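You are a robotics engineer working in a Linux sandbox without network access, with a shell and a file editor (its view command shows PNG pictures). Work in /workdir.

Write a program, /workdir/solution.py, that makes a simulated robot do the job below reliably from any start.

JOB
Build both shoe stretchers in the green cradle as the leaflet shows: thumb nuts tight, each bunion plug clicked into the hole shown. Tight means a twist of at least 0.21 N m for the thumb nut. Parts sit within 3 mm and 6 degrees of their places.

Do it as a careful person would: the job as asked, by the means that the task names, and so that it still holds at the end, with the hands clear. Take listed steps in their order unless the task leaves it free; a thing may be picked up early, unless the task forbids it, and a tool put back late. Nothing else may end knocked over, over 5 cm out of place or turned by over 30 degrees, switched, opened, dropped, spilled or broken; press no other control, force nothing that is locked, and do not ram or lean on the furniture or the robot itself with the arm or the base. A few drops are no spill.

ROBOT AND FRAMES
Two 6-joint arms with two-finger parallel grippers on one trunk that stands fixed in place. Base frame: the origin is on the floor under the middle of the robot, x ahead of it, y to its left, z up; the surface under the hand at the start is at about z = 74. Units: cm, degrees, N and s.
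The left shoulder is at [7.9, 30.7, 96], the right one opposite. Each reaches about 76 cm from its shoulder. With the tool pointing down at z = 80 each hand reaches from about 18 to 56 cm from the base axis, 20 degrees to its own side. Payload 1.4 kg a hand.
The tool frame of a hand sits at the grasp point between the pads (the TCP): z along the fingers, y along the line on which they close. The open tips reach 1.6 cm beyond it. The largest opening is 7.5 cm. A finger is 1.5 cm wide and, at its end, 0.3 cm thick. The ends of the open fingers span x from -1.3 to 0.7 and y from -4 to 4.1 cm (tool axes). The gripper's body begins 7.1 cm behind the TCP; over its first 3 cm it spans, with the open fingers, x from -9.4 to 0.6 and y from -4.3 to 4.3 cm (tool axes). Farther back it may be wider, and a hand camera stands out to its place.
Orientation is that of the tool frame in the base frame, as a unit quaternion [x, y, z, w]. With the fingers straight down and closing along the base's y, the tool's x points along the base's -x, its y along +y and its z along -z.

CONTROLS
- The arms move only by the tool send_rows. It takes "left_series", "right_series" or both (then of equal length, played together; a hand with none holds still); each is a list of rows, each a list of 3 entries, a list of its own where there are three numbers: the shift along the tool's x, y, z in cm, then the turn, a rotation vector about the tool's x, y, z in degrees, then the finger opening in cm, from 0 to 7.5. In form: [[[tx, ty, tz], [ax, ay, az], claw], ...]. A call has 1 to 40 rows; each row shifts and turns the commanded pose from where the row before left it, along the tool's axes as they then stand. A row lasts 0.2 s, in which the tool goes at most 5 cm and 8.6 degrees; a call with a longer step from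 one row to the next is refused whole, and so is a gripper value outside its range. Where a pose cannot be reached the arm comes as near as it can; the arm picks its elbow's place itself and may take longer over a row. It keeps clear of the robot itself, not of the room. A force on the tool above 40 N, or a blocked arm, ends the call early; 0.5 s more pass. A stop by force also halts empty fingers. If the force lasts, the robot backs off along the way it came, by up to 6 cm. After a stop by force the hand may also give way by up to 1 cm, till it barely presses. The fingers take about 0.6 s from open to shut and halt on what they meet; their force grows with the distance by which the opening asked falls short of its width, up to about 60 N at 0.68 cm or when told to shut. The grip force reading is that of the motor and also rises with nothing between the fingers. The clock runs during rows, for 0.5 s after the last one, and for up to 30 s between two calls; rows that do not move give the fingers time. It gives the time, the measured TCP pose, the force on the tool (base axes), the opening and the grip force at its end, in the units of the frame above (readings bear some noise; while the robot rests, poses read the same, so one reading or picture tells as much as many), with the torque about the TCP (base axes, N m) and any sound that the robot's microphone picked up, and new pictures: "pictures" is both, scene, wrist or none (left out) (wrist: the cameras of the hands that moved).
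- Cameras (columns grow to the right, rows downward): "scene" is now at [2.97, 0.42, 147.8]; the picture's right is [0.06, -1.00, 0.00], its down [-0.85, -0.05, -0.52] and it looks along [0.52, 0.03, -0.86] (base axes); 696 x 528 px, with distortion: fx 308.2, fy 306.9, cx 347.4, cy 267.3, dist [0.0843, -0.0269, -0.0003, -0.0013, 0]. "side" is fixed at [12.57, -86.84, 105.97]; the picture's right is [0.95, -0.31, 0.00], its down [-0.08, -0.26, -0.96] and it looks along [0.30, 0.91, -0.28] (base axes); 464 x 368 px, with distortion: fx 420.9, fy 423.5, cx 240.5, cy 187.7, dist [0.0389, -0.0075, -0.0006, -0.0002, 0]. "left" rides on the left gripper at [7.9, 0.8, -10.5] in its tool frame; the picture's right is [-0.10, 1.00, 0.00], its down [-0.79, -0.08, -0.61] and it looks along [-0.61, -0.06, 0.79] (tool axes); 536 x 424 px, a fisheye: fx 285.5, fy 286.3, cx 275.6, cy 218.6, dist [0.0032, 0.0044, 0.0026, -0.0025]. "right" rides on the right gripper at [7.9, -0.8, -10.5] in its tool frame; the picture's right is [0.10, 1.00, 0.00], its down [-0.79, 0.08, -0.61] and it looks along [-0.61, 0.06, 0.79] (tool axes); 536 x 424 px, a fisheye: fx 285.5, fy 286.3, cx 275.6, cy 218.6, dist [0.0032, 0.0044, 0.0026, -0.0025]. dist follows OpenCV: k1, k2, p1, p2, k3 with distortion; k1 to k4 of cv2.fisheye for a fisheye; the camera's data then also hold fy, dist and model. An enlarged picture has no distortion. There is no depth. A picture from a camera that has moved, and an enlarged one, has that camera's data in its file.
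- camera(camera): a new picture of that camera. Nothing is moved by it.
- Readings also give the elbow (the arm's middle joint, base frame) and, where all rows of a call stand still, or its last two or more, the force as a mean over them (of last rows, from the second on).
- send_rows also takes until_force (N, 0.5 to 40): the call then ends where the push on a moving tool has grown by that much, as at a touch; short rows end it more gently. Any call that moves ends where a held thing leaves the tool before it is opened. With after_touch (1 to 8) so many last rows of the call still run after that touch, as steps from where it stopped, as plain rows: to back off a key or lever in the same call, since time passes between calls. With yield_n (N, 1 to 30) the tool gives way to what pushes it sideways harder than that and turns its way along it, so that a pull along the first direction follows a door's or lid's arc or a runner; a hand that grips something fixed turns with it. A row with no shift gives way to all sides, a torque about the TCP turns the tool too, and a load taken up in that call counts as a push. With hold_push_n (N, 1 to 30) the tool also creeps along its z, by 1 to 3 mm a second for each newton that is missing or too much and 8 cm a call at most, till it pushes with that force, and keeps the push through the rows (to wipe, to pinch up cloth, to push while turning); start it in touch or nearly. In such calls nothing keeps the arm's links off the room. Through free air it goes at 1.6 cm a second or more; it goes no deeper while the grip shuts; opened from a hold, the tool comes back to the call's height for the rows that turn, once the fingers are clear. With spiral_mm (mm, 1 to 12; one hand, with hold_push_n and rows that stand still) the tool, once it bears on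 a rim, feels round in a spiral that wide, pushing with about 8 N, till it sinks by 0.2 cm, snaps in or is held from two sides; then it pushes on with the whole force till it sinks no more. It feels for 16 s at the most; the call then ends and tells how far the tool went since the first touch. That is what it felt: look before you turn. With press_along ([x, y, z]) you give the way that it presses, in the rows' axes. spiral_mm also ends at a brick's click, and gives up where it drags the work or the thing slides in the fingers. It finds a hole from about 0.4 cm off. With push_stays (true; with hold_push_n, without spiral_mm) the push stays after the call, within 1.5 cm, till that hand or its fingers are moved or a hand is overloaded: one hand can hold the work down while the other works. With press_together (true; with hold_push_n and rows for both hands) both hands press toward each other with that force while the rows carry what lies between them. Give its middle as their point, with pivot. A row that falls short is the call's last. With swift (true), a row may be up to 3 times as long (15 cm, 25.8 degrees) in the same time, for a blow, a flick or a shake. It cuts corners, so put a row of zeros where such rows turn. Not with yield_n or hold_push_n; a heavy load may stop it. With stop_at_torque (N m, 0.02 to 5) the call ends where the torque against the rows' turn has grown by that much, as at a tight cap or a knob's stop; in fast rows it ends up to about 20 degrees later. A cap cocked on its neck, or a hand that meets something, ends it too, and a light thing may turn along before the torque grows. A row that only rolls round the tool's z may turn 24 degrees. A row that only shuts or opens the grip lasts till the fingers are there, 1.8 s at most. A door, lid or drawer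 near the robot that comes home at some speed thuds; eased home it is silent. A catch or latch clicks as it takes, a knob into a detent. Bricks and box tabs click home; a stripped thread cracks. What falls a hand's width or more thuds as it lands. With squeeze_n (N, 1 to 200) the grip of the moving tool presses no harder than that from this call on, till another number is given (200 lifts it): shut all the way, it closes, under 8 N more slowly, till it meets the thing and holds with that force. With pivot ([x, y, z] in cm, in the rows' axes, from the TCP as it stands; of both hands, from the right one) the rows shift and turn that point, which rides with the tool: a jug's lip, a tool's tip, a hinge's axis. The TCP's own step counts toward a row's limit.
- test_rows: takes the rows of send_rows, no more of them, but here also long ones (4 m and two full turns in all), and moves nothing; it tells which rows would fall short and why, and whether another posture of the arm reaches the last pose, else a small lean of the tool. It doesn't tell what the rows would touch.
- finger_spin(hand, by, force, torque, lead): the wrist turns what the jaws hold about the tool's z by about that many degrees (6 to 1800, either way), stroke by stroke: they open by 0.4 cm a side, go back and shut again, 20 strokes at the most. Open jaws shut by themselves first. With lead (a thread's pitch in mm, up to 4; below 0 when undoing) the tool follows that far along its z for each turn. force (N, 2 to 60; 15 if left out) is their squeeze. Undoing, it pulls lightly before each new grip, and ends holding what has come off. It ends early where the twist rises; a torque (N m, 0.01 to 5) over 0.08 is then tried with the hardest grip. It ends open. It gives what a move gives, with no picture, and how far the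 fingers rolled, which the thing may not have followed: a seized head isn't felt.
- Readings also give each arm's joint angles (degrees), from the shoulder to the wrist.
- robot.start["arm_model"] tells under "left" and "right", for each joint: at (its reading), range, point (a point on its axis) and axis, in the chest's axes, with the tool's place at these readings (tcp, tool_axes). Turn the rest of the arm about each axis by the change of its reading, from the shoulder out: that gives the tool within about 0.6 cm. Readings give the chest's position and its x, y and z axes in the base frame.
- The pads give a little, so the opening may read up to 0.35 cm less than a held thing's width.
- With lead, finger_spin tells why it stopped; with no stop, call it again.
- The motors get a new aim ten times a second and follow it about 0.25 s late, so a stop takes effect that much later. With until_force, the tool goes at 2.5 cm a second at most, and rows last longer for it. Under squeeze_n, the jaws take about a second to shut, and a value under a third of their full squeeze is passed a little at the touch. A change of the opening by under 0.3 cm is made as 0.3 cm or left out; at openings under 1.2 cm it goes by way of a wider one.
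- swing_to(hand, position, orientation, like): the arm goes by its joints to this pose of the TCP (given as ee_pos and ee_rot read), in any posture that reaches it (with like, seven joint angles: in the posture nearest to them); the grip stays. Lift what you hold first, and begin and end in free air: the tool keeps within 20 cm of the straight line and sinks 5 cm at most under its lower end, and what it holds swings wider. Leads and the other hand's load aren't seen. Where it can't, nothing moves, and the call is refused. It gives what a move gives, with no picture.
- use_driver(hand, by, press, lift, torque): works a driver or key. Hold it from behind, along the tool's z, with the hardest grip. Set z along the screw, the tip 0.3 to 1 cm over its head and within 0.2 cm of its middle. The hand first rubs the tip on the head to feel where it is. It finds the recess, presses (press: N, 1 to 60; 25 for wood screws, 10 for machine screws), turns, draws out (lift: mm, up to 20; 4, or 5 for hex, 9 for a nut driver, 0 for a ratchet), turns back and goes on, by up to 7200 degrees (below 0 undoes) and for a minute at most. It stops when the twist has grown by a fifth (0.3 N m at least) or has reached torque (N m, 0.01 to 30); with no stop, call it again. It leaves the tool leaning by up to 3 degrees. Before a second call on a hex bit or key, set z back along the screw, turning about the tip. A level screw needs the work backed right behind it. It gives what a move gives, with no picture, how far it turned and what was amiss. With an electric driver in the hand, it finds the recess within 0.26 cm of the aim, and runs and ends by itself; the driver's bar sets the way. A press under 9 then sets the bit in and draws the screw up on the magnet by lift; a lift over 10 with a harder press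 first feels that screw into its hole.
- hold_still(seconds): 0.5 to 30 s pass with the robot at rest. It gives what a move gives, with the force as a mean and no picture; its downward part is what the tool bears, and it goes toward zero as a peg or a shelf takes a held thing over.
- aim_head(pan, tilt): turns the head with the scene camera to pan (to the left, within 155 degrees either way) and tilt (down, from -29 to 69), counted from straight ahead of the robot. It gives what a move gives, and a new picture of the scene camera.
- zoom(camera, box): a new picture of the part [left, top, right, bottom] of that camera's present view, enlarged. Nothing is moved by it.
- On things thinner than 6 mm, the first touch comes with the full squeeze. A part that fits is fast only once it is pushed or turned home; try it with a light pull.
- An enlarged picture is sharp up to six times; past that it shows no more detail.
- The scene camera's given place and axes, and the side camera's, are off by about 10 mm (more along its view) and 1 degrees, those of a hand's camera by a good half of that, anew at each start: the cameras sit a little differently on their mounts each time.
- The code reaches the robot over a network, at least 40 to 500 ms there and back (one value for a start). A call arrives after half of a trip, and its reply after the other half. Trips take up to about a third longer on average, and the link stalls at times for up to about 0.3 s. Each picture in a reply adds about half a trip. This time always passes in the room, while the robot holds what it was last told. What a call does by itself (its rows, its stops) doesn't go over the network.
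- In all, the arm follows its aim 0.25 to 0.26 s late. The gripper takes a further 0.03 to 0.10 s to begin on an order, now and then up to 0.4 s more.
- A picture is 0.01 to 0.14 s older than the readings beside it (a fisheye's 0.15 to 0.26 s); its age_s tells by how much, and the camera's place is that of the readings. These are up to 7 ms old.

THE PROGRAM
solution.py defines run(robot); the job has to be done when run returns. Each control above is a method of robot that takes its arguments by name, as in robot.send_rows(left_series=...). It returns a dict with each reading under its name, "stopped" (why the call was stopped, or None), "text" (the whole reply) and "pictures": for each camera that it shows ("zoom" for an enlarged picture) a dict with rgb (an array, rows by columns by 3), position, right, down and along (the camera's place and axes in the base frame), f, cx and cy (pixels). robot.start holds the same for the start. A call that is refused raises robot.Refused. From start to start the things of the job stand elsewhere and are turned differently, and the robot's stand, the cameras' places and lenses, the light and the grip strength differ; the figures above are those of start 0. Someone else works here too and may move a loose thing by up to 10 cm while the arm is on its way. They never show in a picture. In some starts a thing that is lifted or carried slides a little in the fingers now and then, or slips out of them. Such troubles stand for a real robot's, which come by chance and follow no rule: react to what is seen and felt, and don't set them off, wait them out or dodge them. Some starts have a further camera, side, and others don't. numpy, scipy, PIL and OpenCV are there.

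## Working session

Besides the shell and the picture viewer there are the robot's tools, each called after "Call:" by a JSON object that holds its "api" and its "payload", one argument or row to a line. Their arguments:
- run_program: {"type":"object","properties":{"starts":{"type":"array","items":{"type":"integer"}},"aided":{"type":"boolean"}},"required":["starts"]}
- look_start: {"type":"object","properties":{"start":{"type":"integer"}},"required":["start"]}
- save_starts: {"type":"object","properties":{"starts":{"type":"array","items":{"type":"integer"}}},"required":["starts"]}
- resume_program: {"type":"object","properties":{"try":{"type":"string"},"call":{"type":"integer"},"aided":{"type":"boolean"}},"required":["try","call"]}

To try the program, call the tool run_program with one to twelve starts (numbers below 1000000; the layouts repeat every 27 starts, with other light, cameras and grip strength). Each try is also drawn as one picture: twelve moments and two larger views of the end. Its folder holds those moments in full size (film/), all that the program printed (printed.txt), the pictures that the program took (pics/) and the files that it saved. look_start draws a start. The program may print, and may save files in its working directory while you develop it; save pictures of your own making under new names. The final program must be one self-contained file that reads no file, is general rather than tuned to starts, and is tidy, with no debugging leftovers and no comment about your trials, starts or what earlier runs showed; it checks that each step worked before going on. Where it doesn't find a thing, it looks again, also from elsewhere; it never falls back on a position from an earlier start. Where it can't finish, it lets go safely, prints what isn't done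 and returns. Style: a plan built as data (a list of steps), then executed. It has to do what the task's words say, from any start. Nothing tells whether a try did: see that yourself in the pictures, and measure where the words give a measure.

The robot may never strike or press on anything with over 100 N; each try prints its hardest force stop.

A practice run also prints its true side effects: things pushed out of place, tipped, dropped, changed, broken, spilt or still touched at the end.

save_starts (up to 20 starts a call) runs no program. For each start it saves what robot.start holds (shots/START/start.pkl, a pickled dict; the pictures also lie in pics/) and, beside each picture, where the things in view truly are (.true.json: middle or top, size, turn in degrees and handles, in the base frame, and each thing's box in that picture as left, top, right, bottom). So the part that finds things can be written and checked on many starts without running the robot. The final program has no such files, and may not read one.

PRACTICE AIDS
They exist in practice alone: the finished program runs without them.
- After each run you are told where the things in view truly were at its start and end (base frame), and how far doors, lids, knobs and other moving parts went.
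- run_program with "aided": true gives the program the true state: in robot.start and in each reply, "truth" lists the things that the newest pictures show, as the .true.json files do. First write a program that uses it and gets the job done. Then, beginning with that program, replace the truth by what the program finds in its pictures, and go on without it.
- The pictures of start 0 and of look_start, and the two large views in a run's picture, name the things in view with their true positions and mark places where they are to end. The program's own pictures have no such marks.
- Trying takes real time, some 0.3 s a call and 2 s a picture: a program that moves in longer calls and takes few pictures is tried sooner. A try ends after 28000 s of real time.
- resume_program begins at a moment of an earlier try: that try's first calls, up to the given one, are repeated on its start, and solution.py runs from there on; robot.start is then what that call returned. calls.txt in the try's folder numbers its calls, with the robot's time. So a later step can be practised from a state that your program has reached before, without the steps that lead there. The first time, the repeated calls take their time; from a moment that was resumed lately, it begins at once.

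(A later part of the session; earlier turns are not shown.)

Call:
{"api": "run_program", "payload": {
  "starts": [27,28,29,30,31,32,33,47],
  "aided": true
}}

```text
start 27: the program ran to its end; ended at 734 s after 457 calls; force stops 0; side effects: none; picture: runs/051_start27/film.png
truly, at the start (base frame, cm): stretcher spindle middle [50.0, 23.0, 78.1], turned 0.0 degrees; left beech toe half middle [58.1, 38.9, 76.7], turned 0.0 degrees; right beech toe half middle [58.1, 31.2, 76.7], turned 0.0 degrees; beech heel block middle [37.1, 31.6, 76.3], turned 113.0 degrees; stretcher spindle middle [50.0, -14.0, 78.1], turned 0.0 degrees; left cedar toe half middle [58.1, -22.1, 76.7], turned 0.0 degrees; right cedar toe half middle [58.1, -29.8, 76.7], turned 0.0 degrees; cedar heel block middle [44.9, -28.2, 76.3], turned 180.0 degrees; thumb nut middle [57.6, 47.8, 75.8], turned -92.0 degrees; thumb nut middle [31.5, -32.1, 75.0], turned -165.0 degrees; small bunion plug middle [70.6, 27.5, 75.1], turned -8.0 degrees; small bunion plug middle [37.9, 46.9, 75.7], turned -17.0 degrees; small bunion plug middle [46.7, -40.8, 74.8], turned -131.0 degrees; small bunion plug middle [35.6, -41.0, 74.8], turned -109.0 degrees; large bunion plug middle [41.3, 41.4, 76.0], turned -60.0 degrees; large bunion plug middle [37.2, -34.3, 76.0], turned 93.0 degrees
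truly, at the end (base frame, cm): stretcher spindle middle [48.9, 10.6, 79.5], turned 0.0 degrees; left beech toe half middle [59.0, 13.2, 78.7], turned 0.0 degrees; right beech toe half middle [59.1, 8.1, 78.7], turned -1.0 degrees; beech heel block middle [37.1, 31.6, 76.3], turned 113.0 degrees; stretcher spindle middle [50.0, -14.0, 78.1], turned 0.0 degrees; left cedar toe half middle [58.1, -22.1, 76.7], turned 0.0 degrees; right cedar toe half middle [58.1, -29.8, 76.7], turned 0.0 degrees; cedar heel block middle [44.9, -28.2, 76.3], turned 180.0 degrees; thumb nut middle [57.6, 47.8, 75.8], turned -92.0 degrees; thumb nut middle [31.5, -32.1, 75.0], turned -164.0 degrees; small bunion plug middle [70.6, 27.5, 75.1], turned -8.0 degrees; small bunion plug middle [62.6, 12.7, 79.8], turned 114.0 degrees; small bunion plug middle [54.1, 8.6, 80.7], turned -171.0 degrees; small bunion plug middle [35.6, -41.0, 74.8], turned -109.0 degrees; large bunion plug middle [59.2, 12.7, 79.8], turned 132.0 degrees; large bunion plug middle [37.2, -34.3, 76.0], turned 93.0 degrees
small bunion plug in the left beech toe half: a part has been moved
large bunion plug in the left beech toe half: pretended
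large bunion plug in the left beech toe half: the large bunion plug has not snapped in
['beech spindle', 'large bunion plug in the left beech toe half', 'left beech toe half', 'right beech toe half', 'small bunion plug in the left beech toe half', 'small bunion plug in the right beech toe half']

start 28: the program ran to its end; ended at 1467 s after 865 calls; force stops 0; side effects: none; picture: runs/051_start28/film.png
truly, at the start (base frame, cm): stretcher spindle middle [50.0, 28.0, 78.1], turned 0.0 degrees; left beech toe half middle [58.1, 43.9, 76.7], turned 0.0 degrees; right beech toe half middle [58.1, 36.2, 76.7], turned 0.0 degrees; beech heel block middle [38.3, 41.1, 76.3], turned -82.0 degrees; stretcher spindle middle [50.0, -9.0, 78.1], turned 0.0 degrees; left cedar toe half middle [58.1, -17.1, 76.7], turned 0.0 degrees; right cedar toe half middle [58.1, -24.8, 76.7], turned 0.0 degrees; cedar heel block middle [46.0, -20.2, 76.3], turned -14.0 degrees; thumb nut middle [31.6, 38.9, 75.3], turned 51.0 degrees; thumb nut middle [31.7, -5.7, 75.3], turned 137.0 degrees; small bunion plug middle [68.4, 30.5, 75.7], turned -95.0 degrees; small bunion plug middle [60.9, 52.7, 75.7], turned -150.0 degrees; small bunion plug middle [40.7, -26.4, 75.7], turned -105.0 degrees; small bunion plug middle [48.0, -26.9, 75.7], turned -170.0 degrees; large bunion plug middle [45.2, 34.0, 76.0], turned -76.0 degrees; large bunion plug middle [64.7, -34.0, 76.0], turned 99.0 degrees
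truly, at the end (base frame, cm): stretcher spindle middle [49.2, 15.6, 79.5], turned 0.0 degrees; left beech toe half middle [59.3, 18.1, 78.7], turned 0.0 degrees; right beech toe half middle [59.4, 13.0, 78.7], turned 1.0 degrees; beech heel block middle [38.4, 41.1, 76.3], turned -82.0 degrees; stretcher spindle middle [50.0, -9.0, 78.1], turned 0.0 degrees; left cedar toe half middle [58.2, -17.1, 76.7], turned 0.0 degrees; right cedar toe half middle [58.2, -24.8, 76.7], turned 0.0 degrees; cedar heel block middle [46.0, -20.2, 76.3], turned -14.0 degrees; thumb nut middle [31.5, 38.9, 75.2], turned 51.0 degrees; thumb nut middle [31.6, -5.7, 75.2], turned 141.0 degrees; small bunion plug middle [62.9, 17.7, 79.9], turned -5.0 degrees; small bunion plug middle [60.9, 52.7, 75.7], turned -150.0 degrees; small bunion plug middle [40.7, -26.4, 75.7], turned -105.0 degrees; small bunion plug middle [54.3, 13.4, 80.8], turned -113.0 degrees; large bunion plug middle [59.5, 17.7, 79.8], turned 178.0 degrees; large bunion plug middle [64.8, -34.0, 76.0], turned 99.0 degrees
small bunion plug in the left beech toe half: the small bunion plug does not go in
small bunion plug in the left beech toe half: the small bunion plug is not where it was
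small bunion plug in the left beech toe half: the small bunion plug has not snapped in
small bunion plug in the left beech toe half: a part has been moved
small bunion plug in the right beech toe half: the small bunion plug has not snapped in
small bunion plug in the right beech toe half: the small bunion plug has not snapped in
small bunion plug in the right beech toe half: the small bunion plug has not snapped in
small bunion plug in the right beech toe half: the small bunion plug has not snapped in
large bunion plug in the left beech toe half: pretended
large bunion plug in the left beech toe half: the large bunion plug has not snapped in
large bunion plug in the left beech toe half: the large bunion plug has not snapped in
['beech spindle', 'large bunion plug in the left beech toe half', 'left beech toe half', 'right beech toe half']

start 29: the program ran to its end; ended at 1531 s after 655 calls; force stops 0; side effects: none; picture: runs/051_start29/film.png
truly, at the start (base frame, cm): stretcher spindle middle [50.0, 33.0, 78.1], turned 0.0 degrees; left beech toe half middle [58.1, 48.9, 76.7], turned 0.0 degrees; right beech toe half middle [58.1, 41.2, 76.7], turned 0.0 degrees; beech heel block middle [42.9, 47.1, 76.3], turned 4.0 degrees; stretcher spindle middle [53.4, -3.4, 78.1], turned 7.0 degrees; left cedar toe half middle [58.1, -12.1, 76.7], turned 0.0 degrees; right cedar toe half middle [58.1, -19.8, 76.7], turned 0.0 degrees; cedar heel block middle [44.4, -19.9, 76.3], turned -88.0 degrees; thumb nut middle [53.7, 59.9, 74.9], turned -48.0 degrees; thumb nut middle [31.7, -16.9, 75.3], turned -25.0 degrees; small bunion plug middle [34.2, 53.3, 75.7], turned 63.0 degrees; small bunion plug middle [40.5, 59.7, 74.8], turned 33.0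 degrees; small bunion plug middle [37.5, -15.5, 75.7], turned 164.0 degrees; small bunion plug middle [33.3, -12.2, 75.7], turned 153.0 degrees; large bunion plug middle [32.0, 58.9, 75.1], turned 126.0 degrees; large bunion plug middle [51.1, -28.6, 76.0], turned -156.0 degrees
truly, at the end (base frame, cm): stretcher spindle middle [50.0, 33.0, 78.1], turned 0.0 degrees; left beech toe half middle [58.1, 48.9, 76.7], turned 0.0 degrees; right beech toe half middle [58.1, 41.2, 76.7], turned 0.0 degrees; beech heel block middle [42.9, 47.1, 76.3], turned 4.0 degrees; stretcher spindle middle [51.1, 10.5, 79.8], turned -14.0 degrees; left cedar toe half middle [61.5, 10.7, 79.4], turned -14.0 degrees; right cedar toe half middle [60.4, 5.7, 78.8], turned -14.0 degrees; cedar heel block middle [44.4, -19.9, 76.3], turned -88.0 degrees; thumb nut middle [53.7, 59.9, 74.9], turned -48.0 degrees; thumb nut middle [31.7, -16.9, 75.3], turned -23.0 degrees; small bunion plug middle [34.1, 53.4, 75.7], turned 135.0 degrees; small bunion plug middle [40.5, 59.7, 74.8], turned 33.0 degrees; small bunion plug middle [56.4, 3.1, 77.1], turned 171.0 degrees; small bunion plug middle [46.0, -0.6, 75.7], turned -53.0 degrees; large bunion plug middle [32.0, 58.9, 75.1], turned 126.0 degrees; large bunion plug middle [51.1, -28.6, 76.0], turned -156.0 degrees
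cedar spindle: a part has been moved
small bunion plug in the left cedar toe half: the small bunion plug has not snapped in
small bunion plug in the left cedar toe half: the small bunion plug has not snapped in
small bunion plug in the left cedar toe half: the small bunion plug is not where it was
small bunion plug in the left cedar toe half: found no way to bring the small bunion plug to its place
small bunion plug in the right cedar toe half: the small bunion plug is not where it was
small bunion plug in the right cedar toe half: the small bunion plug is not where it was
small bunion plug in the right cedar toe half: the small bunion plug is not where it was
small bunion plug in the right cedar toe half: the small bunion plug is not where it was
['cedar spindle', 'left cedar toe half', 'right cedar toe half']

start 30: the program ran to its end; ended at 758 s after 386 calls; force stops 0; side effects: none; picture: runs/051_start30/film.png
truly, at the start (base frame, cm): stretcher spindle middle [40.0, 28.0, 78.1], turned 0.0 degrees; left beech toe half middle [48.1, 43.9, 76.7], turned 0.0 degrees; right beech toe half middle [48.1, 36.2, 76.7], turned 0.0 degrees; beech heel block middle [34.3, 42.0, 76.3], turned 134.0 degrees; stretcher spindle middle [40.0, -9.0, 78.1], turned 0.0 degrees; left cedar toe half middle [48.1, -17.1, 76.7], turned 0.0 degrees; right cedar toe half middle [48.1, -24.8, 76.7], turned 0.0 degrees; cedar heel block middle [32.9, -24.3, 76.3], turned 163.0 degrees; thumb nut middle [33.5, 52.9, 75.8], turned 130.0 degrees; thumb nut middle [23.7, -32.1, 75.8], turned -88.0 degrees; small bunion plug middle [50.7, 53.1, 75.7], turned -51.0 degrees; small bunion plug middle [23.1, 40.4, 75.7], turned -104.0 degrees; small bunion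 plug middle [23.9, -28.3, 75.7], turned 9.0 degrees; small bunion plug middle [53.4, -30.5, 75.7], turned -100.0 degrees; large bunion plug middle [24.2, 34.8, 76.0], turned 27.0 degrees; large bunion plug middle [27.7, -34.2, 76.0], turned 3.0 degrees
truly, at the end (base frame, cm): stretcher spindle middle [38.9, 15.8, 79.5], turned 0.0 degrees; left beech toe half middle [49.1, 18.4, 78.7], turned 1.0 degrees; right beech toe half middle [49.1, 13.2, 78.7], turned 0.0 degrees; beech heel block middle [34.3, 42.0, 76.3], turned 134.0 degrees; stretcher spindle middle [40.0, -9.0, 78.1], turned 0.0 degrees; left cedar toe half middle [48.1, -17.1, 76.7], turned 0.0 degrees; right cedar toe half middle [48.1, -24.8, 76.7], turned 0.0 degrees; cedar heel block middle [32.9, -24.3, 76.3], turned 163.0 degrees; thumb nut middle [33.5, 52.9, 75.8], turned 130.0 degrees; thumb nut middle [23.7, -32.1, 75.8], turned -88.0 degrees; small bunion plug middle [50.7, 53.0, 75.7], turned -140.0 degrees; small bunion plug middle [52.6, 17.9, 79.8], turned 112.0 degrees; small bunion plug middle [44.1, 13.6, 80.7], turned -134.0 degrees; small bunion plug middle [53.6, -30.5, 75.7], turned -10.0 degrees; large bunion plug middle [24.2, 34.8, 76.0], turned 27.0 degrees; large bunion plug middle [27.7, -34.2, 76.0], turned 3.0 degrees
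small bunion plug in the right beech toe half: the small bunion plug has not snapped in
small bunion plug in the right beech toe half: the small bunion plug has not snapped in
large bunion plug in the left beech toe half: it found no way there; nothing moved
large bunion plug in the left beech toe half: it found no way there; nothing moved
large bunion plug in the left beech toe half: it found no way there; nothing moved
large bunion plug in the left beech toe half: it found no way there; nothing moved
withdrawal: it found no way there; nothing moved
withdrawal: it found no way there; nothing moved
withdrawal: it found no way there; nothing moved
['beech spindle', 'left beech toe half', 'right beech toe half', 'small bunion plug in the left beech toe half', 'small bunion plug in the right beech toe half']

start 31: the program ran to its end; ended at 695 s after 470 calls; force stops 0; side effects: none; picture: runs/051_start31/film.png
truly, at the start (base frame, cm): stretcher spindle middle [50.0, 38.0, 78.1], turned 0.0 degrees; left beech toe half middle [58.1, 53.9, 76.7], turned 0.0 degrees; right beech toe half middle [58.1, 46.2, 76.7], turned 0.0 degrees; beech heel block middle [36.8, 49.0, 76.3], turned 101.0 degrees; stretcher spindle middle [50.0, 1.0, 78.1], turned 0.0 degrees; left cedar toe half middle [58.1, -7.1, 76.7], turned 0.0 degrees; right cedar toe half middle [58.1, -14.8, 76.7], turned 0.0 degrees; cedar heel block middle [35.9, -23.9, 76.3], turned 132.0 degrees; thumb nut middle [32.9, 59.4, 75.8], turned 44.0 degrees; thumb nut middle [69.5, -8.5, 75.0], turned -179.0 degrees; small bunion plug middle [31.1, 43.9, 74.8], turned 147.0 degrees; small bunion plug middle [36.4, 64.5, 74.8], turned -171.0 degrees; small bunion plug middle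 [33.1, -12.7, 75.7], turned 46.0 degrees; small bunion plug middle [43.8, -27.2, 74.8], turned 64.0 degrees; large bunion plug middle [44.4, 63.1, 76.0], turned -18.0 degrees; large bunion plug middle [36.4, -6.8, 76.0], turned -146.0 degrees
truly, at the end (base frame, cm): stretcher spindle middle [50.0, 25.9, 80.1], turned -1.0 degrees; left beech toe half middle [60.3, 28.3, 78.8], turned -2.0 degrees; right beech toe half middle [60.0, 23.1, 78.8], turned -2.0 degrees; beech heel block middle [36.8, 49.0, 76.3], turned 101.0 degrees; stretcher spindle middle [50.0, 1.0, 78.1], turned 0.0 degrees; left cedar toe half middle [58.2, -7.1, 76.7], turned 0.0 degrees; right cedar toe half middle [58.2, -14.8, 76.7], turned 0.0 degrees; cedar heel block middle [36.0, -23.9, 76.3], turned 132.0 degrees; thumb nut middle [32.9, 59.4, 75.8], turned 44.0 degrees; thumb nut middle [69.5, -8.5, 75.0], turned -179.0 degrees; small bunion plug middle [71.6, 20.2, 74.8], turned 130.0 degrees; small bunion plug middle [36.4, 64.5, 74.8], turned -171.0 degrees; small bunion plug middle [33.1, -12.6, 75.7], turned 130.0 degrees; small bunion plug middle [43.8, -27.2, 74.8], turned 64.0 degrees; large bunion plug middle [44.4, 63.1, 76.0], turned -18.0 degrees; large bunion plug middle [36.4, -6.8, 76.0], turned -146.0 degrees
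small bunion plug in the left beech toe half: the small bunion plug has not snapped in
small bunion plug in the left beech toe half: the small bunion plug has not snapped in
small bunion plug in the left beech toe half: the small bunion plug is not where it was
small bunion plug in the left beech toe half: the small bunion plug does not go in
small bunion plug in the right beech toe half: the small bunion plug is not where it was
small bunion plug in the right beech toe half: list.remove(x): x not in list
small bunion plug in the right beech toe half: list.remove(x): x not in list
small bunion plug in the right beech toe half: list.remove(x): x not in list
withdrawal: list.remove(x): x not in list
withdrawal: list.remove(x): x not in list
withdrawal: list.remove(x): x not in list
['beech spindle', 'left beech toe half', 'right beech toe half']

start 32: the program ran to its end; ended at 706 s after 431 calls; force stops 0; side effects: none; picture: runs/051_start32/film.png
truly, at the start (base frame, cm): stretcher spindle middle [45.0, 33.0, 78.1], turned 0.0 degrees; left beech toe half middle [53.1, 48.9, 76.7], turned 0.0 degrees; right beech toe half middle [53.1, 41.1, 76.7], turned 0.0 degrees; beech heel block middle [26.8, 51.8, 76.1], turned -91.0 degrees; stretcher spindle middle [45.0, -4.0, 78.1], turned 0.0 degrees; left cedar toe half middle [53.1, -12.1, 76.7], turned 0.0 degrees; right cedar toe half middle [53.1, -19.9, 76.7], turned 0.0 degrees; cedar heel block middle [35.1, -17.8, 76.3], turned 147.0 degrees; thumb nut middle [26.5, 41.6, 75.0], turned -7.0 degrees; thumb nut middle [62.5, -26.1, 75.8], turned -15.0 degrees; small bunion plug middle [50.7, 57.9, 75.7], turned 172.0 degrees; small bunion plug middle [57.9, 55.3, 75.7], turned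 -5.0 degrees; small bunion plug middle [42.2, -21.8, 75.7], turned -89.0 degrees; small bunion plug middle [58.1, -29.0, 75.7], turned -2.0 degrees; large bunion plug middle [28.2, 33.0, 76.0], turned -159.0 degrees; large bunion plug middle [27.7, -7.7, 76.0], turned -122.0 degrees
truly, at the end (base frame, cm): stretcher spindle middle [43.9, 20.7, 79.5], turned 0.0 degrees; left beech toe half middle [54.0, 23.2, 78.7], turned 0.0 degrees; right beech toe half middle [54.0, 18.1, 78.7], turned 0.0 degrees; beech heel block middle [26.7, 51.8, 76.1], turned -90.0 degrees; stretcher spindle middle [45.0, -4.0, 78.1], turned 0.0 degrees; left cedar toe half middle [53.1, -12.1, 76.7], turned 0.0 degrees; right cedar toe half middle [53.1, -19.8, 76.7], turned 0.0 degrees; cedar heel block middle [35.1, -17.8, 76.3], turned 147.0 degrees; thumb nut middle [26.5, 41.6, 75.0], turned -7.0 degrees; thumb nut middle [62.5, -26.1, 75.8], turned -15.0 degrees; small bunion plug middle [49.0, 18.6, 80.7], turned -111.0 degrees; small bunion plug middle [57.9, 55.3, 75.7], turned -5.0 degrees; small bunion plug middle [57.6, 22.8, 79.8], turned 104.0 degrees; small bunion plug middle [58.1, -29.0, 75.7], turned -2.0 degrees; large bunion plug middle [54.2, 22.8, 79.8], turned 176.0 degrees; large bunion plug middle [27.7, -7.7, 76.0], turned -122.0 degrees
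left beech toe half: a part has been moved
large bunion plug in the left beech toe half: pretended
['beech spindle', 'large bunion plug in the left beech toe half', 'left beech toe half', 'right beech toe half', 'small bunion plug in the left beech toe half', 'small bunion plug in the right beech toe half']

start 33: the program ran to its end; ended at 825 s after 473 calls; force stops 0; side effects: none; picture: runs/051_start33/film.png
truly, at the start (base frame, cm): stretcher spindle middle [50.0, 38.0, 78.1], turned 0.0 degrees; left beech toe half middle [58.1, 53.9, 76.7], turned 0.0 degrees; right beech toe half middle [58.1, 46.2, 76.7], turned 0.0 degrees; beech heel block middle [46.2, 46.4, 76.3], turned -145.0 degrees; stretcher spindle middle [50.0, 1.0, 78.1], turned 0.0 degrees; left cedar toe half middle [58.1, -7.1, 76.7], turned 0.0 degrees; right cedar toe half middle [58.1, -14.8, 76.7], turned 0.0 degrees; cedar heel block middle [44.3, -13.3, 76.3], turned 160.0 degrees; thumb nut middle [57.0, 65.0, 75.4], turned -176.0 degrees; thumb nut middle [35.8, -20.9, 75.8], turned 104.0 degrees; small bunion plug middle [31.1, 38.9, 75.1], turned 143.0 degrees; small bunion plug middle [31.7, 46.2, 74.8], turned -145.0 degrees; small bunion plug middle [43.0, -30.6, 74.8], turned 11.0 degrees; small bunion plug middle [31.3, -1.2, 74.8], turned 157.0 degrees; large bunion plug middle [43.9, 54.8, 76.0], turned 62.0 degrees; large bunion plug middle [35.2, -7.1, 76.0], turned -57.0 degrees
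truly, at the end (base frame, cm): stretcher spindle middle [49.1, 25.8, 79.5], turned 0.0 degrees; left beech toe half middle [59.3, 28.4, 78.7], turned 0.0 degrees; right beech toe half middle [59.2, 23.2, 78.7], turned -1.0 degrees; beech heel block middle [46.2, 46.4, 76.3], turned -145.0 degrees; stretcher spindle middle [50.0, 1.0, 78.1], turned 0.0 degrees; left cedar toe half middle [58.2, -7.1, 76.7], turned 0.0 degrees; right cedar toe half middle [58.2, -14.8, 76.7], turned 0.0 degrees; cedar heel block middle [44.3, -13.3, 76.3], turned 160.0 degrees; thumb nut middle [57.0, 65.0, 75.4], turned -176.0 degrees; thumb nut middle [35.8, -20.9, 75.8], turned 104.0 degrees; small bunion plug middle [62.9, 28.0, 79.8], turned 99.0 degrees; small bunion plug middle [31.7, 46.2, 74.8], turned -145.0 degrees; small bunion plug middle [43.0, -30.6, 74.8], turned 11.0 degrees; small bunion plug middle [54.2, 23.7, 80.7], turned -136.0 degrees; large bunion plug middle [59.5, 28.0, 79.9], turned -19.0 degrees; large bunion plug middle [35.2, -7.1, 76.0], turned -57.0 degrees
small bunion plug in the left beech toe half: the small bunion plug has not snapped in
large bunion plug in the left beech toe half: pretended
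large bunion plug in the left beech toe half: the large bunion plug has not snapped in
large bunion plug in the left beech toe half: the large bunion plug has not snapped in
large bunion plug in the left beech toe half: the large bunion plug has not snapped in
['beech spindle', 'left beech toe half', 'right beech toe half', 'small bunion plug in the left beech toe half', 'small bunion plug in the right beech toe half']

start 47: the program ran to its end; ended at 946 s after 519 calls; force stops 0; side effects: none; picture: runs/051_start47/film.png
truly, at the start (base frame, cm): stretcher spindle middle [55.0, 38.0, 78.1], turned 0.0 degrees; left beech toe half middle [63.1, 53.9, 76.7], turned 0.0 degrees; right beech toe half middle [63.1, 46.2, 76.7], turned 0.0 degrees; beech heel block middle [41.2, 51.4, 76.3], turned -92.0 degrees; stretcher spindle middle [55.0, 1.0, 78.1], turned 0.0 degrees; left cedar toe half middle [63.1, -7.1, 76.7], turned 0.0 degrees; right cedar toe half middle [63.1, -14.8, 76.7], turned 0.0 degrees; cedar heel block middle [47.2, -7.5, 76.3], turned -12.0 degrees; thumb nut middle [39.0, 57.6, 75.8], turned 168.0 degrees; thumb nut middle [39.7, -18.6, 75.8], turned 4.0 degrees; small bunion plug middle [54.1, 45.0, 75.7], turned -118.0 degrees; small bunion plug middle [41.9, 63.4, 75.7], turned -5.0 degrees; small bunion plug middle [38.9, -2.4, 75.7], turned -4.0 degrees; small bunion plug middle [71.5, 4.2, 75.7], turned -42.0 degrees; large bunion plug middle [70.0, 58.5, 76.0], turned 36.0 degrees; large bunion plug middle [36.4, 4.6, 75.1], turned -80.0 degrees
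truly, at the end (base frame, cm): stretcher spindle middle [56.1, 37.4, 78.1], turned 2.0 degrees; left beech toe half middle [63.7, 53.5, 76.7], turned 2.0 degrees; right beech toe half middle [64.0, 45.8, 76.7], turned 2.0 degrees; beech heel block middle [41.9, 50.4, 76.3], turned -90.0 degrees; stretcher spindle middle [55.8, 12.7, 79.5], turned 2.0 degrees; left cedar toe half middle [65.8, 15.6, 78.7], turned 2.0 degrees; right cedar toe half middle [66.1, 10.4, 78.7], turned 1.0 degrees; cedar heel block middle [49.6, -8.3, 76.3], turned -10.0 degrees; thumb nut middle [39.5, 56.5, 75.8], turned 169.0 degrees; thumb nut middle [42.4, -19.6, 75.8], turned 5.0 degrees; small bunion plug middle [57.9, 7.5, 77.1], turned 167.0 degrees; small bunion plug middle [49.4, 64.7, 74.8], turned 153.0 degrees; small bunion plug middle [57.7, 11.5, 77.1], turned -97.0 degrees; small bunion plug middle [73.4, 3.9, 75.7], turned -130.0 degrees; large bunion plug middle [70.5, 58.3, 76.0], turned 38.0 degrees; large bunion plug middle [36.4, 4.6, 75.1], turned -80.0 degrees
small bunion plug in the left cedar toe half: the small bunion plug has not snapped in
small bunion plug in the left cedar toe half: the small bunion plug has not snapped in
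small bunion plug in the left cedar toe half: the small bunion plug is not where it was
small bunion plug in the left cedar toe half: a part has been moved
small bunion plug in the right cedar toe half: the small bunion plug is not where it was
small bunion plug in the right cedar toe half: the small bunion plug is not where it was
small bunion plug in the right cedar toe half: the small bunion plug is not where it was
small bunion plug in the right cedar toe half: the small bunion plug is not where it was
['cedar spindle', 'left cedar toe half', 'right cedar toe half']
```

```bash
cd /workdir; cp solution_050.py solution.py; for d in runs/051_*; do echo "## $d"; grep -E "===== .*plug|\] press|  at |  width|PUSH|snap|TROUBLE|stopped|Error" $d/dev.txt | sed -E 's/ +/ /g; s/-> None//; s/TEXT send_rows.*snap.*/SNAP/; s/bunion plug in the //; s/toe half clock.*//; s/mid \[.*pad//' | grep -v "PUSH 4 " | cut -c1-110; done
```

```text
## runs/051_start27
[214] ===== small left beech 
[246] width 1.48
[249] press left price 2.7 lean 40  [0.3 0. 1.3]
[252] NOTE TROUBLE Trouble a part has been moved | approach < press < do < attempt
[259] ===== small left beech 
[259] press left price 3.2 lean 35  [0.3 0. 1.3]
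[272] at [-0.07 0.17 0.67] low 0.25
[274] width 1.46
[275] PUSH 10  [-0.05 0.01 0.07 0.02 0.2 0.05] [2.4, -0.4, -0.3]
[276] PUSH 16  [-0.07 0.03 -0.18 0.07 -0.02 0. ] [0.9, -0.3, -0.1]
[277] SNAP
[277] PUSH 22  [-0.04 0.02 -0.11 -0.05 -0.03 0.01] [3.3, -1.7, -0.5]
[279] ===== small right beech 
[317] width 1.48
[320] press left price 1.7 lean 25  [0.3 0. 1.3]
[329] at [-0.02 0.07 0.88] low 0.48
[331] width 1.44
[332] PUSH 10  [-0.01 0. -0.03 0.02 0.03 -0.03] [-5.4, 3.1, -0.3]
[333] PUSH 16  [-0.05 0.01 -0.05 -0.06 0.15 -0.04] [-8.3, 3.1, 0.8]
[334] PUSH 22  [ 0.06 -0.02 0.06 0.02 -0. 0.01] [-3.4, 1.0, 1.7]
[335] SNAP
[335] PUSH 26  [-0. -0.01 -0.08 -0.08 0.28 -0.13] [0.3, -0.5, 2.1]
[337] ===== large left beech 
[359] NOTE TROUBLE Trouble pretended | bring < do < attempt
[373] ===== large left beech 
[413] width 2.28
[416] press left price 2.3 lean 35  [0.3 0. 1.3]
[423] at [-0.03 -0. 0.78] low 0.36
[425] width 2.17
[426] PUSH 10  [-0. 0. -0.01 0.07 -0.01 -0. ] [-5.4, 1.9, 1.5]
[427] PUSH 16  [ 0.06 -0.01 0.01 0.05 -0.06 0.03] [1.8, 0.5, 2.5]
[428] PUSH 22  [-0.02 0.01 -0.02 0. 0.04 -0.01] [-3.4, 1.4, 0.5]
[429] PUSH 26  [-0.02 0.01 -0.03 -0.03 0.04 0.19] [-6.8, 2.3, 0.4]
[431] NOTE TROUBLE Trouble the large bunion plug has not snapped in | press < do < attempt
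[438] ===== large left beech 
[438] press left price 2.3 lean 30  [0.3 0. 1.3]
[447] at [-0.01 0.02 0.92] low 0.51
[449] width 2.19
[450] PUSH 10  [-0.05 -0.01 -0.17 0.04 -0.1 0.09] [-3.4, 1.9, 0.0]
[451] PUSH 16  [-0.01 -0.01 0.01 -0.03 0.03 0.04] [-6.2, 2.7, 0.8]
[452] PUSH 22  [ 0.08 -0.02 0.16 0.06 -0.08 -0.03] [-2.7, 0.4, 1.8]
[453] SNAP
[453] PUSH 26  [-0.03 0.02 -0.1 0.07 0.1 0.05] [0.6, 0.1, 0.6]
## runs/051_start28
[135] ===== small left beech 
[406] NOTE TROUBLE Trouble the small bunion plug does not go in | insert < bring < do < attempt
[420] ===== small left beech 
[431] NOTE TROUBLE Trouble the small bunion plug is not where it was | confirm < approach < pick < bring < do 
[438] ===== small left beech 
[516] width 1.48
[519] press left price 2.8 lean 40  [0.3 0. 1.3]
[530] at [-0.03 -0.11 0.75] low 0.33
[532] width 1.46
[533] PUSH 10  [ 0.01 -0. -0.01 0.1 -0.04 -0.21] [-7.1, 1.2, 0.1]
[534] PUSH 16  [ 0.12 -0.02 0.01 0.05 -0.02 -0.04] [1.0, 0.8, 1.4]
[535] PUSH 22  [ 0.02 0.01 -0.05 -0.07 -0.18 0.01] [-2.8, 0.7, 1.8]
[536] PUSH 26  [ 0.02 -0.01 0. 0.02 -0.08 -0.01] [-1.6, 0.8, 1.9]
[538] NOTE TROUBLE Trouble the small bunion plug has not snapped in | press < do < attempt
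[545] ===== small left beech 
[545] press left price 3.2 lean 45  [0.3 0. 1.3]
[548] NOTE TROUBLE Trouble a part has been moved | approach < press < do < attempt
[548] ===== small right beech 
[616] width 1.48
[619] press left price 1.7 lean 25  [0.3 0. 1.3]
[626] at [ 0.04 -0.09 0.79] low 0.39
[628] width 1.46
[629] PUSH 10  [ 0.01 -0.02 -0.04 -0.03 -0.11 -0.01] [1.4, 0.2, 3.6]
[630] PUSH 16  [-0.03 -0.01 -0.05 -0. -0.09 -0.01] [4.4, -1.2, 4.0]
[631] PUSH 22  [ 0.05 -0.02 0.02 -0.02 -0.05 -0. ] [-3.8, 2.5, 1.4]
[632] PUSH 26  [-0.02 -0.01 -0.02 -0.01 -0.04 -0.02] [3.2, 0.0, 1.9]
[634] NOTE TROUBLE Trouble the small bunion plug has not snapped in | press < do < attempt
[641] ===== small right beech 
[641] press left price 1.9 lean 30  [0.3 0. 1.3]
[652] at [-0.04 0.17 0.73] low 0.32
[654] width 1.46
[655] PUSH 10  [ 0.01 -0.02 0. 0.2 -0.05 0.16] [-3.9, 1.3, 1.8]
[656] PUSH 16  [ 0. 0. 0.01 0.04 0.17 -0.03] [-4.4, 2.5, 1.5]
[657] PUSH 22  [ 0.01 -0.03 -0.02 0. -0.08 -0.02] [-3.9, 1.7, 1.8]
[658] PUSH 26  [0.01 0. 0. 0.01 0.05 0.02] [-3.9, 1.1, 2.6]
[659] PUSH bear 26 [ 0.08 -0.11 -0.3 -0.53 -0.54 0.18] [-7.6, 4.0, 23.5]
[662] NOTE TROUBLE Trouble the small bunion plug has not snapped in | press < do < attempt
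[669] ===== small right beech 
[669] press left price 2.3 lean 35  [0.3 0. 1.3]
[678] at [0.06 0.06 0.74] low 0.32
[680] width 1.51
[681] PUSH 10  [ 0.01 -0.09 -0.03 -0.05 -0.06 0. ] [-0.3, 0.6, 2.4]
[682] PUSH 16  [ 0.01 -0.03 -0.01 0. 0.08 -0.05] [1.8, -0.3, 2.9]
[683] PUSH 22  [ 0.01 -0.07 0.02 -0.24 0.08 -0.11] [-2.3, 1.2, 3.1]
[684] PUSH 26  [-0.01 0.03 -0.03 0.11 -0.05 0.07] [1.4, 0.2, 3.2]
[685] PUSH bear 26 [ 0.03 -0.33 -0.31 -2.17 -0.28 0.25] [-9.4, 6.3, 23.8]
[688] NOTE TROUBLE Trouble the small bunion plug has not snapped in | press < do < attempt
[695] ===== small right beech 
[695] press left price 2.7 lean 40  [0.3 0. 1.3]
[702] at [0.09 0.07 0.72] low 0.3
[704] width 1.46
[705] PUSH 10  [ 0.01 -0.01 -0.01 -0.08 -0.03 0.03] [-2.9, 0.9, 2.7]
[706] PUSH 16  [-0.01 -0.04 -0.01 -0.11 -0.02 0.07] [-1.3, 0.8, 3.3]
[707] PUSH 22  [ 0.02 -0.01 0.06 0.11 0.21 -0.01] [-0.9, 0.5, 2.4]
[708] PUSH 26  [-0.03 0. -0.06 -0.05 -0.09 -0.04] [-4.0, 0.0, 1.1]
[709] PUSH bear 26 [-0. -0.26 -0.31 -2.98 -0.05 -0.14] [-12.4, 7.3, 25.2]
[712] NOTE TROUBLE Trouble the small bunion plug has not snapped in | press < do < attempt
[712] ===== large left beech 
[738] NOTE TROUBLE Trouble pretended | bring < do < attempt
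[752] ===== large left beech 
[794] width 2.16
[797] press left price 2.3 lean 35  [0.3 0. 1.3]
[804] at [-0.11 0.06 0.74] low 0.33
[806] width 2.16
[807] PUSH 10  [ 0.12 0.05 -0.02 -0.01 -0. 0.07] [-3.7, -0.4, 2.9]
[808] PUSH 16  [ 0.02 -0.01 -0.01 -0.06 -0.07 0.09] [0.9, 0.3, 2.4]
[809] PUSH 22  [ 0.02 0.01 0.01 -0.09 -0. -0.02] [-0.4, -1.0, 2.7]
[810] PUSH 26  [ 0. 0. -0.04 -0.05 -0.12 0.05] [0.5, -0.5, 2.2]
[812] NOTE TROUBLE Trouble the large bunion plug has not snapped in | press < do < attempt
[819] ===== large left beech 
[819] press left price 2.7 lean 40  [0.3 0. 1.3]
[826] at [0. 0.07 0.78] low 0.36
[828] width 2.16
[829] PUSH 10  [ 0.01 0.02 -0. 0.03 -0.01 0. ] [-1.4, 0.1, 1.5]
[830] PUSH 16  [ 0.03 -0.01 0. -0.01 -0.13 -0.08] [-1.4, -0.6, 3.1]
[831] PUSH 22  [-0.01 -0.04 -0.05 -0.02 -0.12 -0.05] [-2.1, 0.7, 3.4]
[832] PUSH 26  [0.02 0. 0.05 0.06 0.3 0.02] [-0.9, -0.1, 1.7]
[833] PUSH bear 26 [ 0.07 -0.04 -0.36 -0.2 -0.78 -0.04] [-15.7, 3.1, 25.8]
[836] NOTE TROUBLE Trouble the large bunion plug has not snapped in | press < do < attempt
[843] ===== large left beech 
[843] press left price 2.9 lean 30  [0.3 0. 1.3]
[856] at [-0.07 0.2 0.8 ] low 0.39
[858] width 2.16
[859] PUSH 10  [-0.05 -0.02 0.03 0.1 0.03 -0.1 ] [1.2, -0.3, -0.7]
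[860] PUSH 16  [-0.02 -0.07 -0.03 0.04 0. -0.09] [-3.4, 1.0, -0.5]
[861] SNAP
[861] PUSH 22  [-0.01 0.03 -0.03 0.06 0.26 -0.03] [-7.9, 1.7, 0.5]
## runs/051_start29
[30] NOTE TROUBLE Trouble a part has been moved | approach < pick < bring < do < attempt
[166] ===== small left cedar 
[236] width 1.5
[239] press left price 3.7 lean 45  [0.3 0. 1.3]
[246] at [-0.01 -0.07 0.79] low 0.37
[248] width 1.46
[249] PUSH 10  [ 0.07 -0.01 0.02 -0.08 -0.16 0.15] [-1.0, 0.5, 2.1]
[250] PUSH 16  [ 0.09 0.02 -0.04 -0.01 -0.2 0.32] [1.4, -0.4, 3.5]
[251] PUSH 22  [ 0.05 -0.02 0. 0.04 0.04 -0.03] [-9.8, 4.5, 2.5]
[252] stopped send_rows stopped in row 10 (left hand): the arm was blocked (hand on something outside); the co
[252] PUSH 26 -> stopped in row 10 (left hand): the arm was blocked (hand on something outside); the commanded
[255] NOTE TROUBLE Trouble the small bunion plug has not snapped in | press < do < attempt
[262] ===== small left cedar 
[262] press left price 3.9 lean 50  [0.3 0. 1.3]
[275] at [-0.01 -0.03 0.65] low 0.21
[277] width 1.46
[278] PUSH 10  [-0.03 0.02 -0.02 0.12 0.07 -0.19] [-1.1, 0.4, -0.7]
[279] PUSH 16  [ 0.02 0.03 -0.01 -0.11 0.06 -0.13] [-0.1, -1.1, -0.6]
[280] PUSH 22  [ 0.01 -0.01 0.02 -0.02 0.04 0.04] [3.2, -0.4, -0.5]
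[281] PUSH 26  [-0. 0.02 0.05 -0.09 -0.2 -0.03] [7.9, -2.4, 0.8]
[282] PUSH bear 26 [ 2.41 -0.88 -0.54 -3.71 -8.57 -0.91] [-8.3, 3.8, 13.9]
[285] NOTE TROUBLE Trouble the small bunion plug has not snapped in | press < do < attempt
[292] ===== small left cedar 
[292] press left price 4.6 lean 55  [0.3 0. 1.3]
[295] NOTE TROUBLE Trouble the small bunion plug is not where it was | confirm < approach < press < do < attem
[302] ===== small left cedar 
[310] NOTE TROUBLE Trouble found no way to bring the small bunion plug to its place | plan < bring < do < atte
[310] ===== small right cedar 
[362] width 1.5
[365] NOTE TROUBLE Trouble the small bunion plug is not where it was | confirm < bring < do < attempt
[372] ===== small right cedar 
[498] width 1.5
[501] NOTE TROUBLE Trouble the small bunion plug is not where it was | confirm < bring < do < attempt
[508] ===== small right cedar 
[574] width 1.5
[577] NOTE TROUBLE Trouble the small bunion plug is not where it was | confirm < bring < do < attempt
[584] ===== small right cedar 
[650] width 1.5
[653] NOTE TROUBLE Trouble the small bunion plug is not where it was | confirm < bring < do < attempt
## runs/051_start30
[130] ===== small left beech 
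[205] width 1.48
[208] press left price 1.4 lean 10  [0.3 0. 1.3]
[215] at [ 0.01 -0.01 0.92] low 0.53
[217] width 1.44
[218] PUSH 10  [ 0.01 0.03 -0.01 0.22 -0.04 -0.04] [-2.0, 0.2, 2.5]
[219] PUSH 16  [ 0.02 0.05 -0. 0.19 -0.03 -0.07] [-1.3, 0.3, 2.0]
[220] SNAP
[220] PUSH 22  [-0.03 0.01 -0.13 0.11 0.12 -0.01] [-0.4, 0.9, 2.1]
[222] ===== small right beech 
[298] width 1.48
[301] press left price 1.0 lean 0  [0.15 0. 1.15]
[309] at [ 0.01 -0.1 0.75] low 0.3
[311] width 1.48
[312] PUSH 10  [-0.08 -0.02 -0.05 -0.17 0.1 -0.15] [-1.9, 1.2, 2.3]
[313] PUSH 16  [-0.02 -0.03 0.01 -0.18 0.05 -0.12] [-3.0, 1.8, 2.1]
[314] PUSH 22  [ 0.01 -0.03 -0. -0.11 -0.03 -0.06] [-0.7, 0.7, 2.6]
[315] PUSH 26  [ 0.04 -0.03 0.02 -0.05 -0.02 -0.24] [2.7, -0.7, 3.9]
[317] NOTE TROUBLE Trouble the small bunion plug has not snapped in | press < do < attempt
[324] ===== small right beech 
[324] press left price 1.3 lean 10  [0.3 0. 1.3]
[333] at [-0.07 0.02 0.68] low 0.3
[335] width 1.44
[336] PUSH 10  [-0.01 -0.01 0.01 0.03 0.14 0. ] [-3.1, 0.7, 0.6]
[337] PUSH 16  [-0.03 0.02 0.02 0.03 0.12 0.09] [-3.6, 0.3, -0.5]
[338] PUSH 22  [ 0.03 0. -0.02 -0.08 0.02 0.05] [-0.6, 0.7, 0.7]
[339] PUSH 26  [-0.02 -0.03 0. -0.12 0.09 0.06] [-0.3, 0.5, 1.1]
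[340] PUSH bear 26 [ 0.03 -0.05 -0.5 -3.28 0.97 0.61] [-6.5, 5.1, 24.7]
[343] NOTE TROUBLE Trouble the small bunion plug has not snapped in | press < do < attempt
[350] ===== small right beech 
[350] press left price 1.4 lean 15  [0.3 0. 1.3]
[361] at [ 0.11 -0.04 0.89] low 0.47
[363] width 1.44
[364] PUSH 10  [-0. 0.04 -0.03 0.36 -0.03 -0.02] [-1.3, 0.6, 0.6]
[365] PUSH 16  [-0.02 -0.03 0.01 0.04 -0.02 -0.06] [5.1, -0.3, 0.0]
[366] SNAP
[366] PUSH 22  [-0.01 0.02 -0.08 0.32 -0.06 -0.02] [1.5, -0.1, 0.1]
[368] ===== large left beech 
[380] NOTE TROUBLE Refused it found no way there; nothing moved | _answer < call < call < reset < follow < mov
[381] NOTE TROUBLE Refused it found no way there; nothing moved | _answer < call < call < reset < recover < at
[382] NOTE TROUBLE Refused it found no way there; nothing moved | _answer < call < call < reset < recover < at
[383] NOTE TROUBLE Refused it found no way there; nothing moved | _answer < call < call < reset < recover < at
[384] NOTE TROUBLE Refused it found no way there; nothing moved | _answer < call < call < reset < park < withd
[385] NOTE TROUBLE Refused it found no way there; nothing moved | _answer < call < call < reset < recover < at
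[386] NOTE TROUBLE Refused it found no way there; nothing moved | _answer < call < call < reset < recover < at
## runs/051_start31
[128] ===== small left beech 
[163] width 1.47
[166] press left price 2.7 lean 40  [0.3 0. 1.3]
[175] at [-0.05 -0.01 0.67] low 0.24
[177] width 1.47
[178] PUSH 10  [ 0.03 -0.01 -0.01 0.01 -0.13 -0.01] [-2.1, 0.4, 1.5]
[179] PUSH 16  [ 0.06 -0.01 -0.03 -0.02 -0.1 -0. ] [-1.9, 0.2, 1.9]
[180] PUSH 22  [ 0.02 -0. -0.01 -0.02 -0.05 0.04] [-3.2, 1.0, 2.9]
[181] PUSH 26  [ 0.02 -0.03 0. 0. -0.05 -0.05] [-0.4, 0.8, 3.1]
[183] NOTE TROUBLE Trouble the small bunion plug has not snapped in | press < do < attempt
[190] ===== small left beech 
[190] press left price 3.0 lean 35  [0.3 0. 1.3]
[201] at [0.02 0.18 0.72] low 0.3
[203] width 1.5
[204] PUSH 10  [ 0.03 -0.06 -0.01 0.14 -0.07 -0.22] [-0.7, 0.1, 3.8]
[205] PUSH 16  [ 0.02 -0.03 -0.02 0.02 -0.1 -0.07] [2.6, 0.6, 2.7]
[206] PUSH 22  [ 0.02 -0.05 -0.01 0.01 0.14 0.04] [2.5, 1.2, 2.9]
[207] PUSH 26  [-0.03 0.02 -0.08 0. -0.06 -0.03] [1.7, -1.2, 3.6]
[208] PUSH bear 26 [ 1.31 -0.12 -0.49 -0.21 -4.06 -0.11] [-9.8, 0.4, 23.1]
[211] NOTE TROUBLE Trouble the small bunion plug has not snapped in | press < do < attempt
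[218] ===== small left beech 
[218] press left price 3.2 lean 45  [0.3 0. 1.3]
[221] NOTE TROUBLE Trouble the small bunion plug is not where it was | confirm < approach < press < do < attem
[228] ===== small left beech 
[442] NOTE TROUBLE Trouble the small bunion plug does not go in | insert < bring < do < attempt
[442] ===== small right beech 
[458] NOTE TROUBLE Trouble the small bunion plug is not where it was | confirm < examine < bring < do < attemp
[460] NOTE TROUBLE ValueError list.remove(x): x not in list | recover < attempt
[462] NOTE TROUBLE ValueError list.remove(x): x not in list | recover < attempt
[464] NOTE TROUBLE ValueError list.remove(x): x not in list | recover < attempt
[466] NOTE TROUBLE ValueError list.remove(x): x not in list | recover < withdraw < attempt
[468] NOTE TROUBLE ValueError list.remove(x): x not in list | recover < attempt
[470] NOTE TROUBLE ValueError list.remove(x): x not in list | recover < attempt
## runs/051_start32
[89] NOTE TROUBLE Trouble a part has been moved | approach < pick < bring < do < attempt
[152] ===== small left beech 
[219] width 1.5
[222] press left price 1.9 lean 25  [0.3 0. 1.3]
[233] at [ 0.03 -0. 0.65] low 0.25
[235] width 1.46
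[236] PUSH 10  [-0.05 0.01 -0.02 0.06 0.01 0.01] [1.1, -0.1, -0.2]
[237] PUSH 16  [-0. 0.02 -0.02 -0.01 -0.02 0.03] [-2.9, 1.2, 0.8]
[238] SNAP
[238] PUSH 22  [-0.02 0. -0.1 0.08 -0.08 -0.01] [-0.6, 0.5, -0.1]
[240] ===== small right beech 
[305] width 1.5
[308] press left price 1.0 lean 0  [0.15 0. 1.15]
[319] at [0.03 0.02 0.72] low 0.27
[321] width 1.46
[322] PUSH 10  [-0.06 -0.09 0.01 0.02 0.01 -0.14] [2.7, 1.2, 0.3]
[323] SNAP
[323] PUSH 16  [-0.12 0.04 -0.11 0.17 0.16 -0.1 ] [-1.3, 0.3, 0.0]
[325] ===== large left beech 
[347] NOTE TROUBLE Trouble pretended | bring < do < attempt
[361] ===== large left beech 
[408] width 2.18
[411] press left price 1.5 lean 20  [0.3 0. 1.3]
[422] at [0.11 0.03 0.8 ] low 0.41
[424] width 2.18
[425] PUSH 10  [ 0.03 0. -0. 0. -0.02 -0.01] [-5.9, 0.0, 0.4]
[426] PUSH 16  [ 0.02 0.02 0.02 -0.01 -0.01 -0. ] [-1.8, 0.1, 1.8]
[427] SNAP
[427] PUSH 22  [-0.03 -0.01 -0.07 0.01 0.06 0. ] [-5.1, 0.0, 0.2]
## runs/051_start33
[131] ===== small left beech 
[199] width 1.5
[202] press left price 2.4 lean 35  [0.3 0. 1.3]
[211] at [ 0.01 -0.03 0.73] low 0.31
[213] width 1.5
[214] PUSH 10  [-0.03 0. 0.01 0.09 0.02 0.03] [1.1, 0.6, -0.4]
[215] PUSH 16  [-0. 0.02 -0.01 -0. -0.1 0.23] [4.3, -0.1, 0.1]
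[216] PUSH 22  [ 0.02 -0.02 0. 0.05 -0.06 0.01] [1.3, 0.4, -0.6]
[217] PUSH 26  [ 0.01 0.01 0.02 -0.04 0. 0.03] [1.6, 0.7, -0.5]
[219] NOTE TROUBLE Trouble the small bunion plug has not snapped in | press < do < attempt
[226] ===== small left beech 
[226] press left price 2.7 lean 40  [0.3 0. 1.3]
[235] at [0.06 0.02 0.76] low 0.34
[237] width 1.5
[238] PUSH 10  [ 0.03 -0.04 -0.01 0.14 -0.08 0. ] [-1.0, 1.3, 1.1]
[239] SNAP
[239] PUSH 16  [ 0.04 0.03 -0.1 0.11 0.12 -0.01] [-1.7, 0.3, 0.4]
[241] ===== small right beech 
[301] width 1.47
[304] press left price 1.5 lean 20  [0.3 0. 1.3]
[315] at [-0.04 0.08 0.8 ] low 0.42
[317] width 1.5
[318] PUSH 10  [-0.01 0.01 -0.01 -0.3 0.08 -0.01] [-1.3, -0.2, 0.1]
[319] PUSH 16  [ 0. -0.01 -0. -0.04 -0. -0.06] [3.2, -1.0, -0.3]
[320] SNAP
[320] PUSH 22  [-0.04 -0.01 -0.08 0.04 0.03 0.01] [1.3, -0.2, 0.6]
[322] ===== large left beech 
[344] NOTE TROUBLE Trouble pretended | bring < do < attempt
[358] ===== large left beech 
[403] width 2.21
[406] press left price 1.9 lean 30  [0.3 0. 1.3]
[413] at [-0.06 0.01 0.69] low 0.28
[415] width 2.21
[416] PUSH 10  [ 0.03 -0.01 0.01 -0.02 -0.04 -0.01] [-0.9, -0.7, 2.3]
[417] PUSH 16  [ 0.02 -0.03 -0.01 -0.12 -0.07 -0.01] [0.5, -0.6, 2.8]
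[418] PUSH 22  [ 0.01 0.02 -0.01 -0.05 -0.04 0.01] [-1.4, -0.1, 2.9]
[419] PUSH 26  [0.03 0. 0. 0.02 0.03 0.01] [-4.0, -0.2, 1.8]
[421] NOTE TROUBLE Trouble the large bunion plug has not snapped in | press < do < attempt
[428] ===== large left beech 
[428] press left price 2.3 lean 35  [0.3 0. 1.3]
[437] at [0.01 0.01 0.73] low 0.31
[439] width 2.18
[440] PUSH 10  [ 0.03 -0.04 -0.02 0.02 -0.17 -0.02] [-1.2, 0.2, 2.3]
[441] PUSH 16  [ 0.05 -0.01 0. -0. 0.03 0.22] [0.8, 0.7, 2.2]
[442] PUSH 22  [-0.01 0. -0.04 -0.02 -0.07 -0.01] [-4.2, 0.4, 0.8]
[443] PUSH 26  [ 0.02 -0.01 0.03 -0. 0.03 0. ] [0.0, 0.5, 2.4]
[444] PUSH bear 26 [ 0.18 0.01 -0.39 0.04 -0.66 0.02] [-14.6, 1.9, 25.1]
[447] NOTE TROUBLE Trouble the large bunion plug has not snapped in | press < do < attempt
[454] ===== large left beech 
[454] press left price 2.7 lean 40  [0.3 0. 1.3]
[461] at [-0.04 0.12 0.77] low 0.35
[463] width 2.18
[464] PUSH 10  [ 0.01 -0.01 -0.02 -0.1 -0.1 0.12] [-3.1, 0.0, 1.5]
[465] PUSH 16  [ 0.03 0.02 -0.02 0.05 -0.06 -0.01] [-3.6, -0.3, 2.6]
[466] PUSH 22  [0. 0. 0.01 0. 0.03 0. ] [-5.9, -0.7, 2.8]
[467] PUSH 26  [ 0.01 0.01 0.01 0.03 -0.03 0.06] [-3.6, -0.3, 2.6]
[468] PUSH bear 26 [ 0.07 0.04 -0.38 0.12 -0.2 0.1 ] [-16.8, -0.7, 26.2]
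[471] NOTE TROUBLE Trouble the large bunion plug has not snapped in | press < do < attempt
## runs/051_start47
[179] ===== small left cedar 
[246] width 1.47
[249] press left price 4.1 lean 50  [0.3 0. 1.3]
[256] at [0. 0.03 0.71] low 0.27
[258] width 1.45
[259] PUSH 10  [ 0.05 -0. -0. -0.13 -0.18 -0. ] [1.2, -0.8, 2.1]
[260] PUSH 16  [ 0.02 0. -0. -0.03 -0.11 0.01] [-5.8, 0.5, 2.8]
[261] PUSH 22  [ 0.02 0.01 -0.05 0. 0.02 -0.02] [-0.5, -0.5, 1.3]
[262] stopped send_rows stopped in row 11 (left hand): the arm was blocked (hand on something outside); the co
[262] PUSH 26 -> stopped in row 11 (left hand): the arm was blocked (hand on something outside); the commanded
[265] NOTE TROUBLE Trouble the small bunion plug has not snapped in | press < do < attempt
[272] ===== small left cedar 
[272] press left price 4.9 lean 55  [0.3 0. 1.3]
[283] at [ 0.01 -0. 0.62] low 0.18
[285] width 1.45
[286] PUSH 10  [-0.06 0.03 -0.02 -0.02 -0.23 0.03] [-1.5, -0.2, -0.4]
[287] PUSH 16  [-0.04 0.02 0.03 -0.07 0.17 -0.06] [2.6, -0.6, 0.1]
[288] PUSH 22  [-0.05 0.06 -0.03 -0.07 0.21 -0.06] [0.5, 0.2, -0.6]
[289] PUSH 26  [-0.01 -0.01 -0. -0.04 0.05 0.07] [-0.2, -0.7, 0.3]
[290] PUSH bear 26 [ 1.91 -0.63 -0.66 -6.11 -3.94 -3.35] [-15.6, 6.1, 16.1]
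[293] NOTE TROUBLE Trouble the small bunion plug has not snapped in | press < do < attempt
[300] ===== small left cedar 
[300] press left price 5.3 lean 45  [0.3 0. 1.3]
[303] NOTE TROUBLE Trouble the small bunion plug is not where it was | confirm < approach < press < do < attem
[310] ===== small left cedar 
[363] NOTE TROUBLE Trouble a part has been moved | approach < pick < bring < do < attempt
[363] ===== small right cedar 
[416] width 1.5
[419] NOTE TROUBLE Trouble the small bunion plug is not where it was | confirm < bring < do < attempt
[426] ===== small right cedar 
[466] width 1.47
[469] NOTE TROUBLE Trouble the small bunion plug is not where it was | confirm < bring < do < attempt
[476] ===== small right cedar 
[493] NOTE TROUBLE Trouble the small bunion plug is not where it was | confirm < approach < pick < bring < do 
[500] ===== small right cedar 
[517] NOTE TROUBLE Trouble the small bunion plug is not where it was | confirm < approach < pick < bring < do 
```

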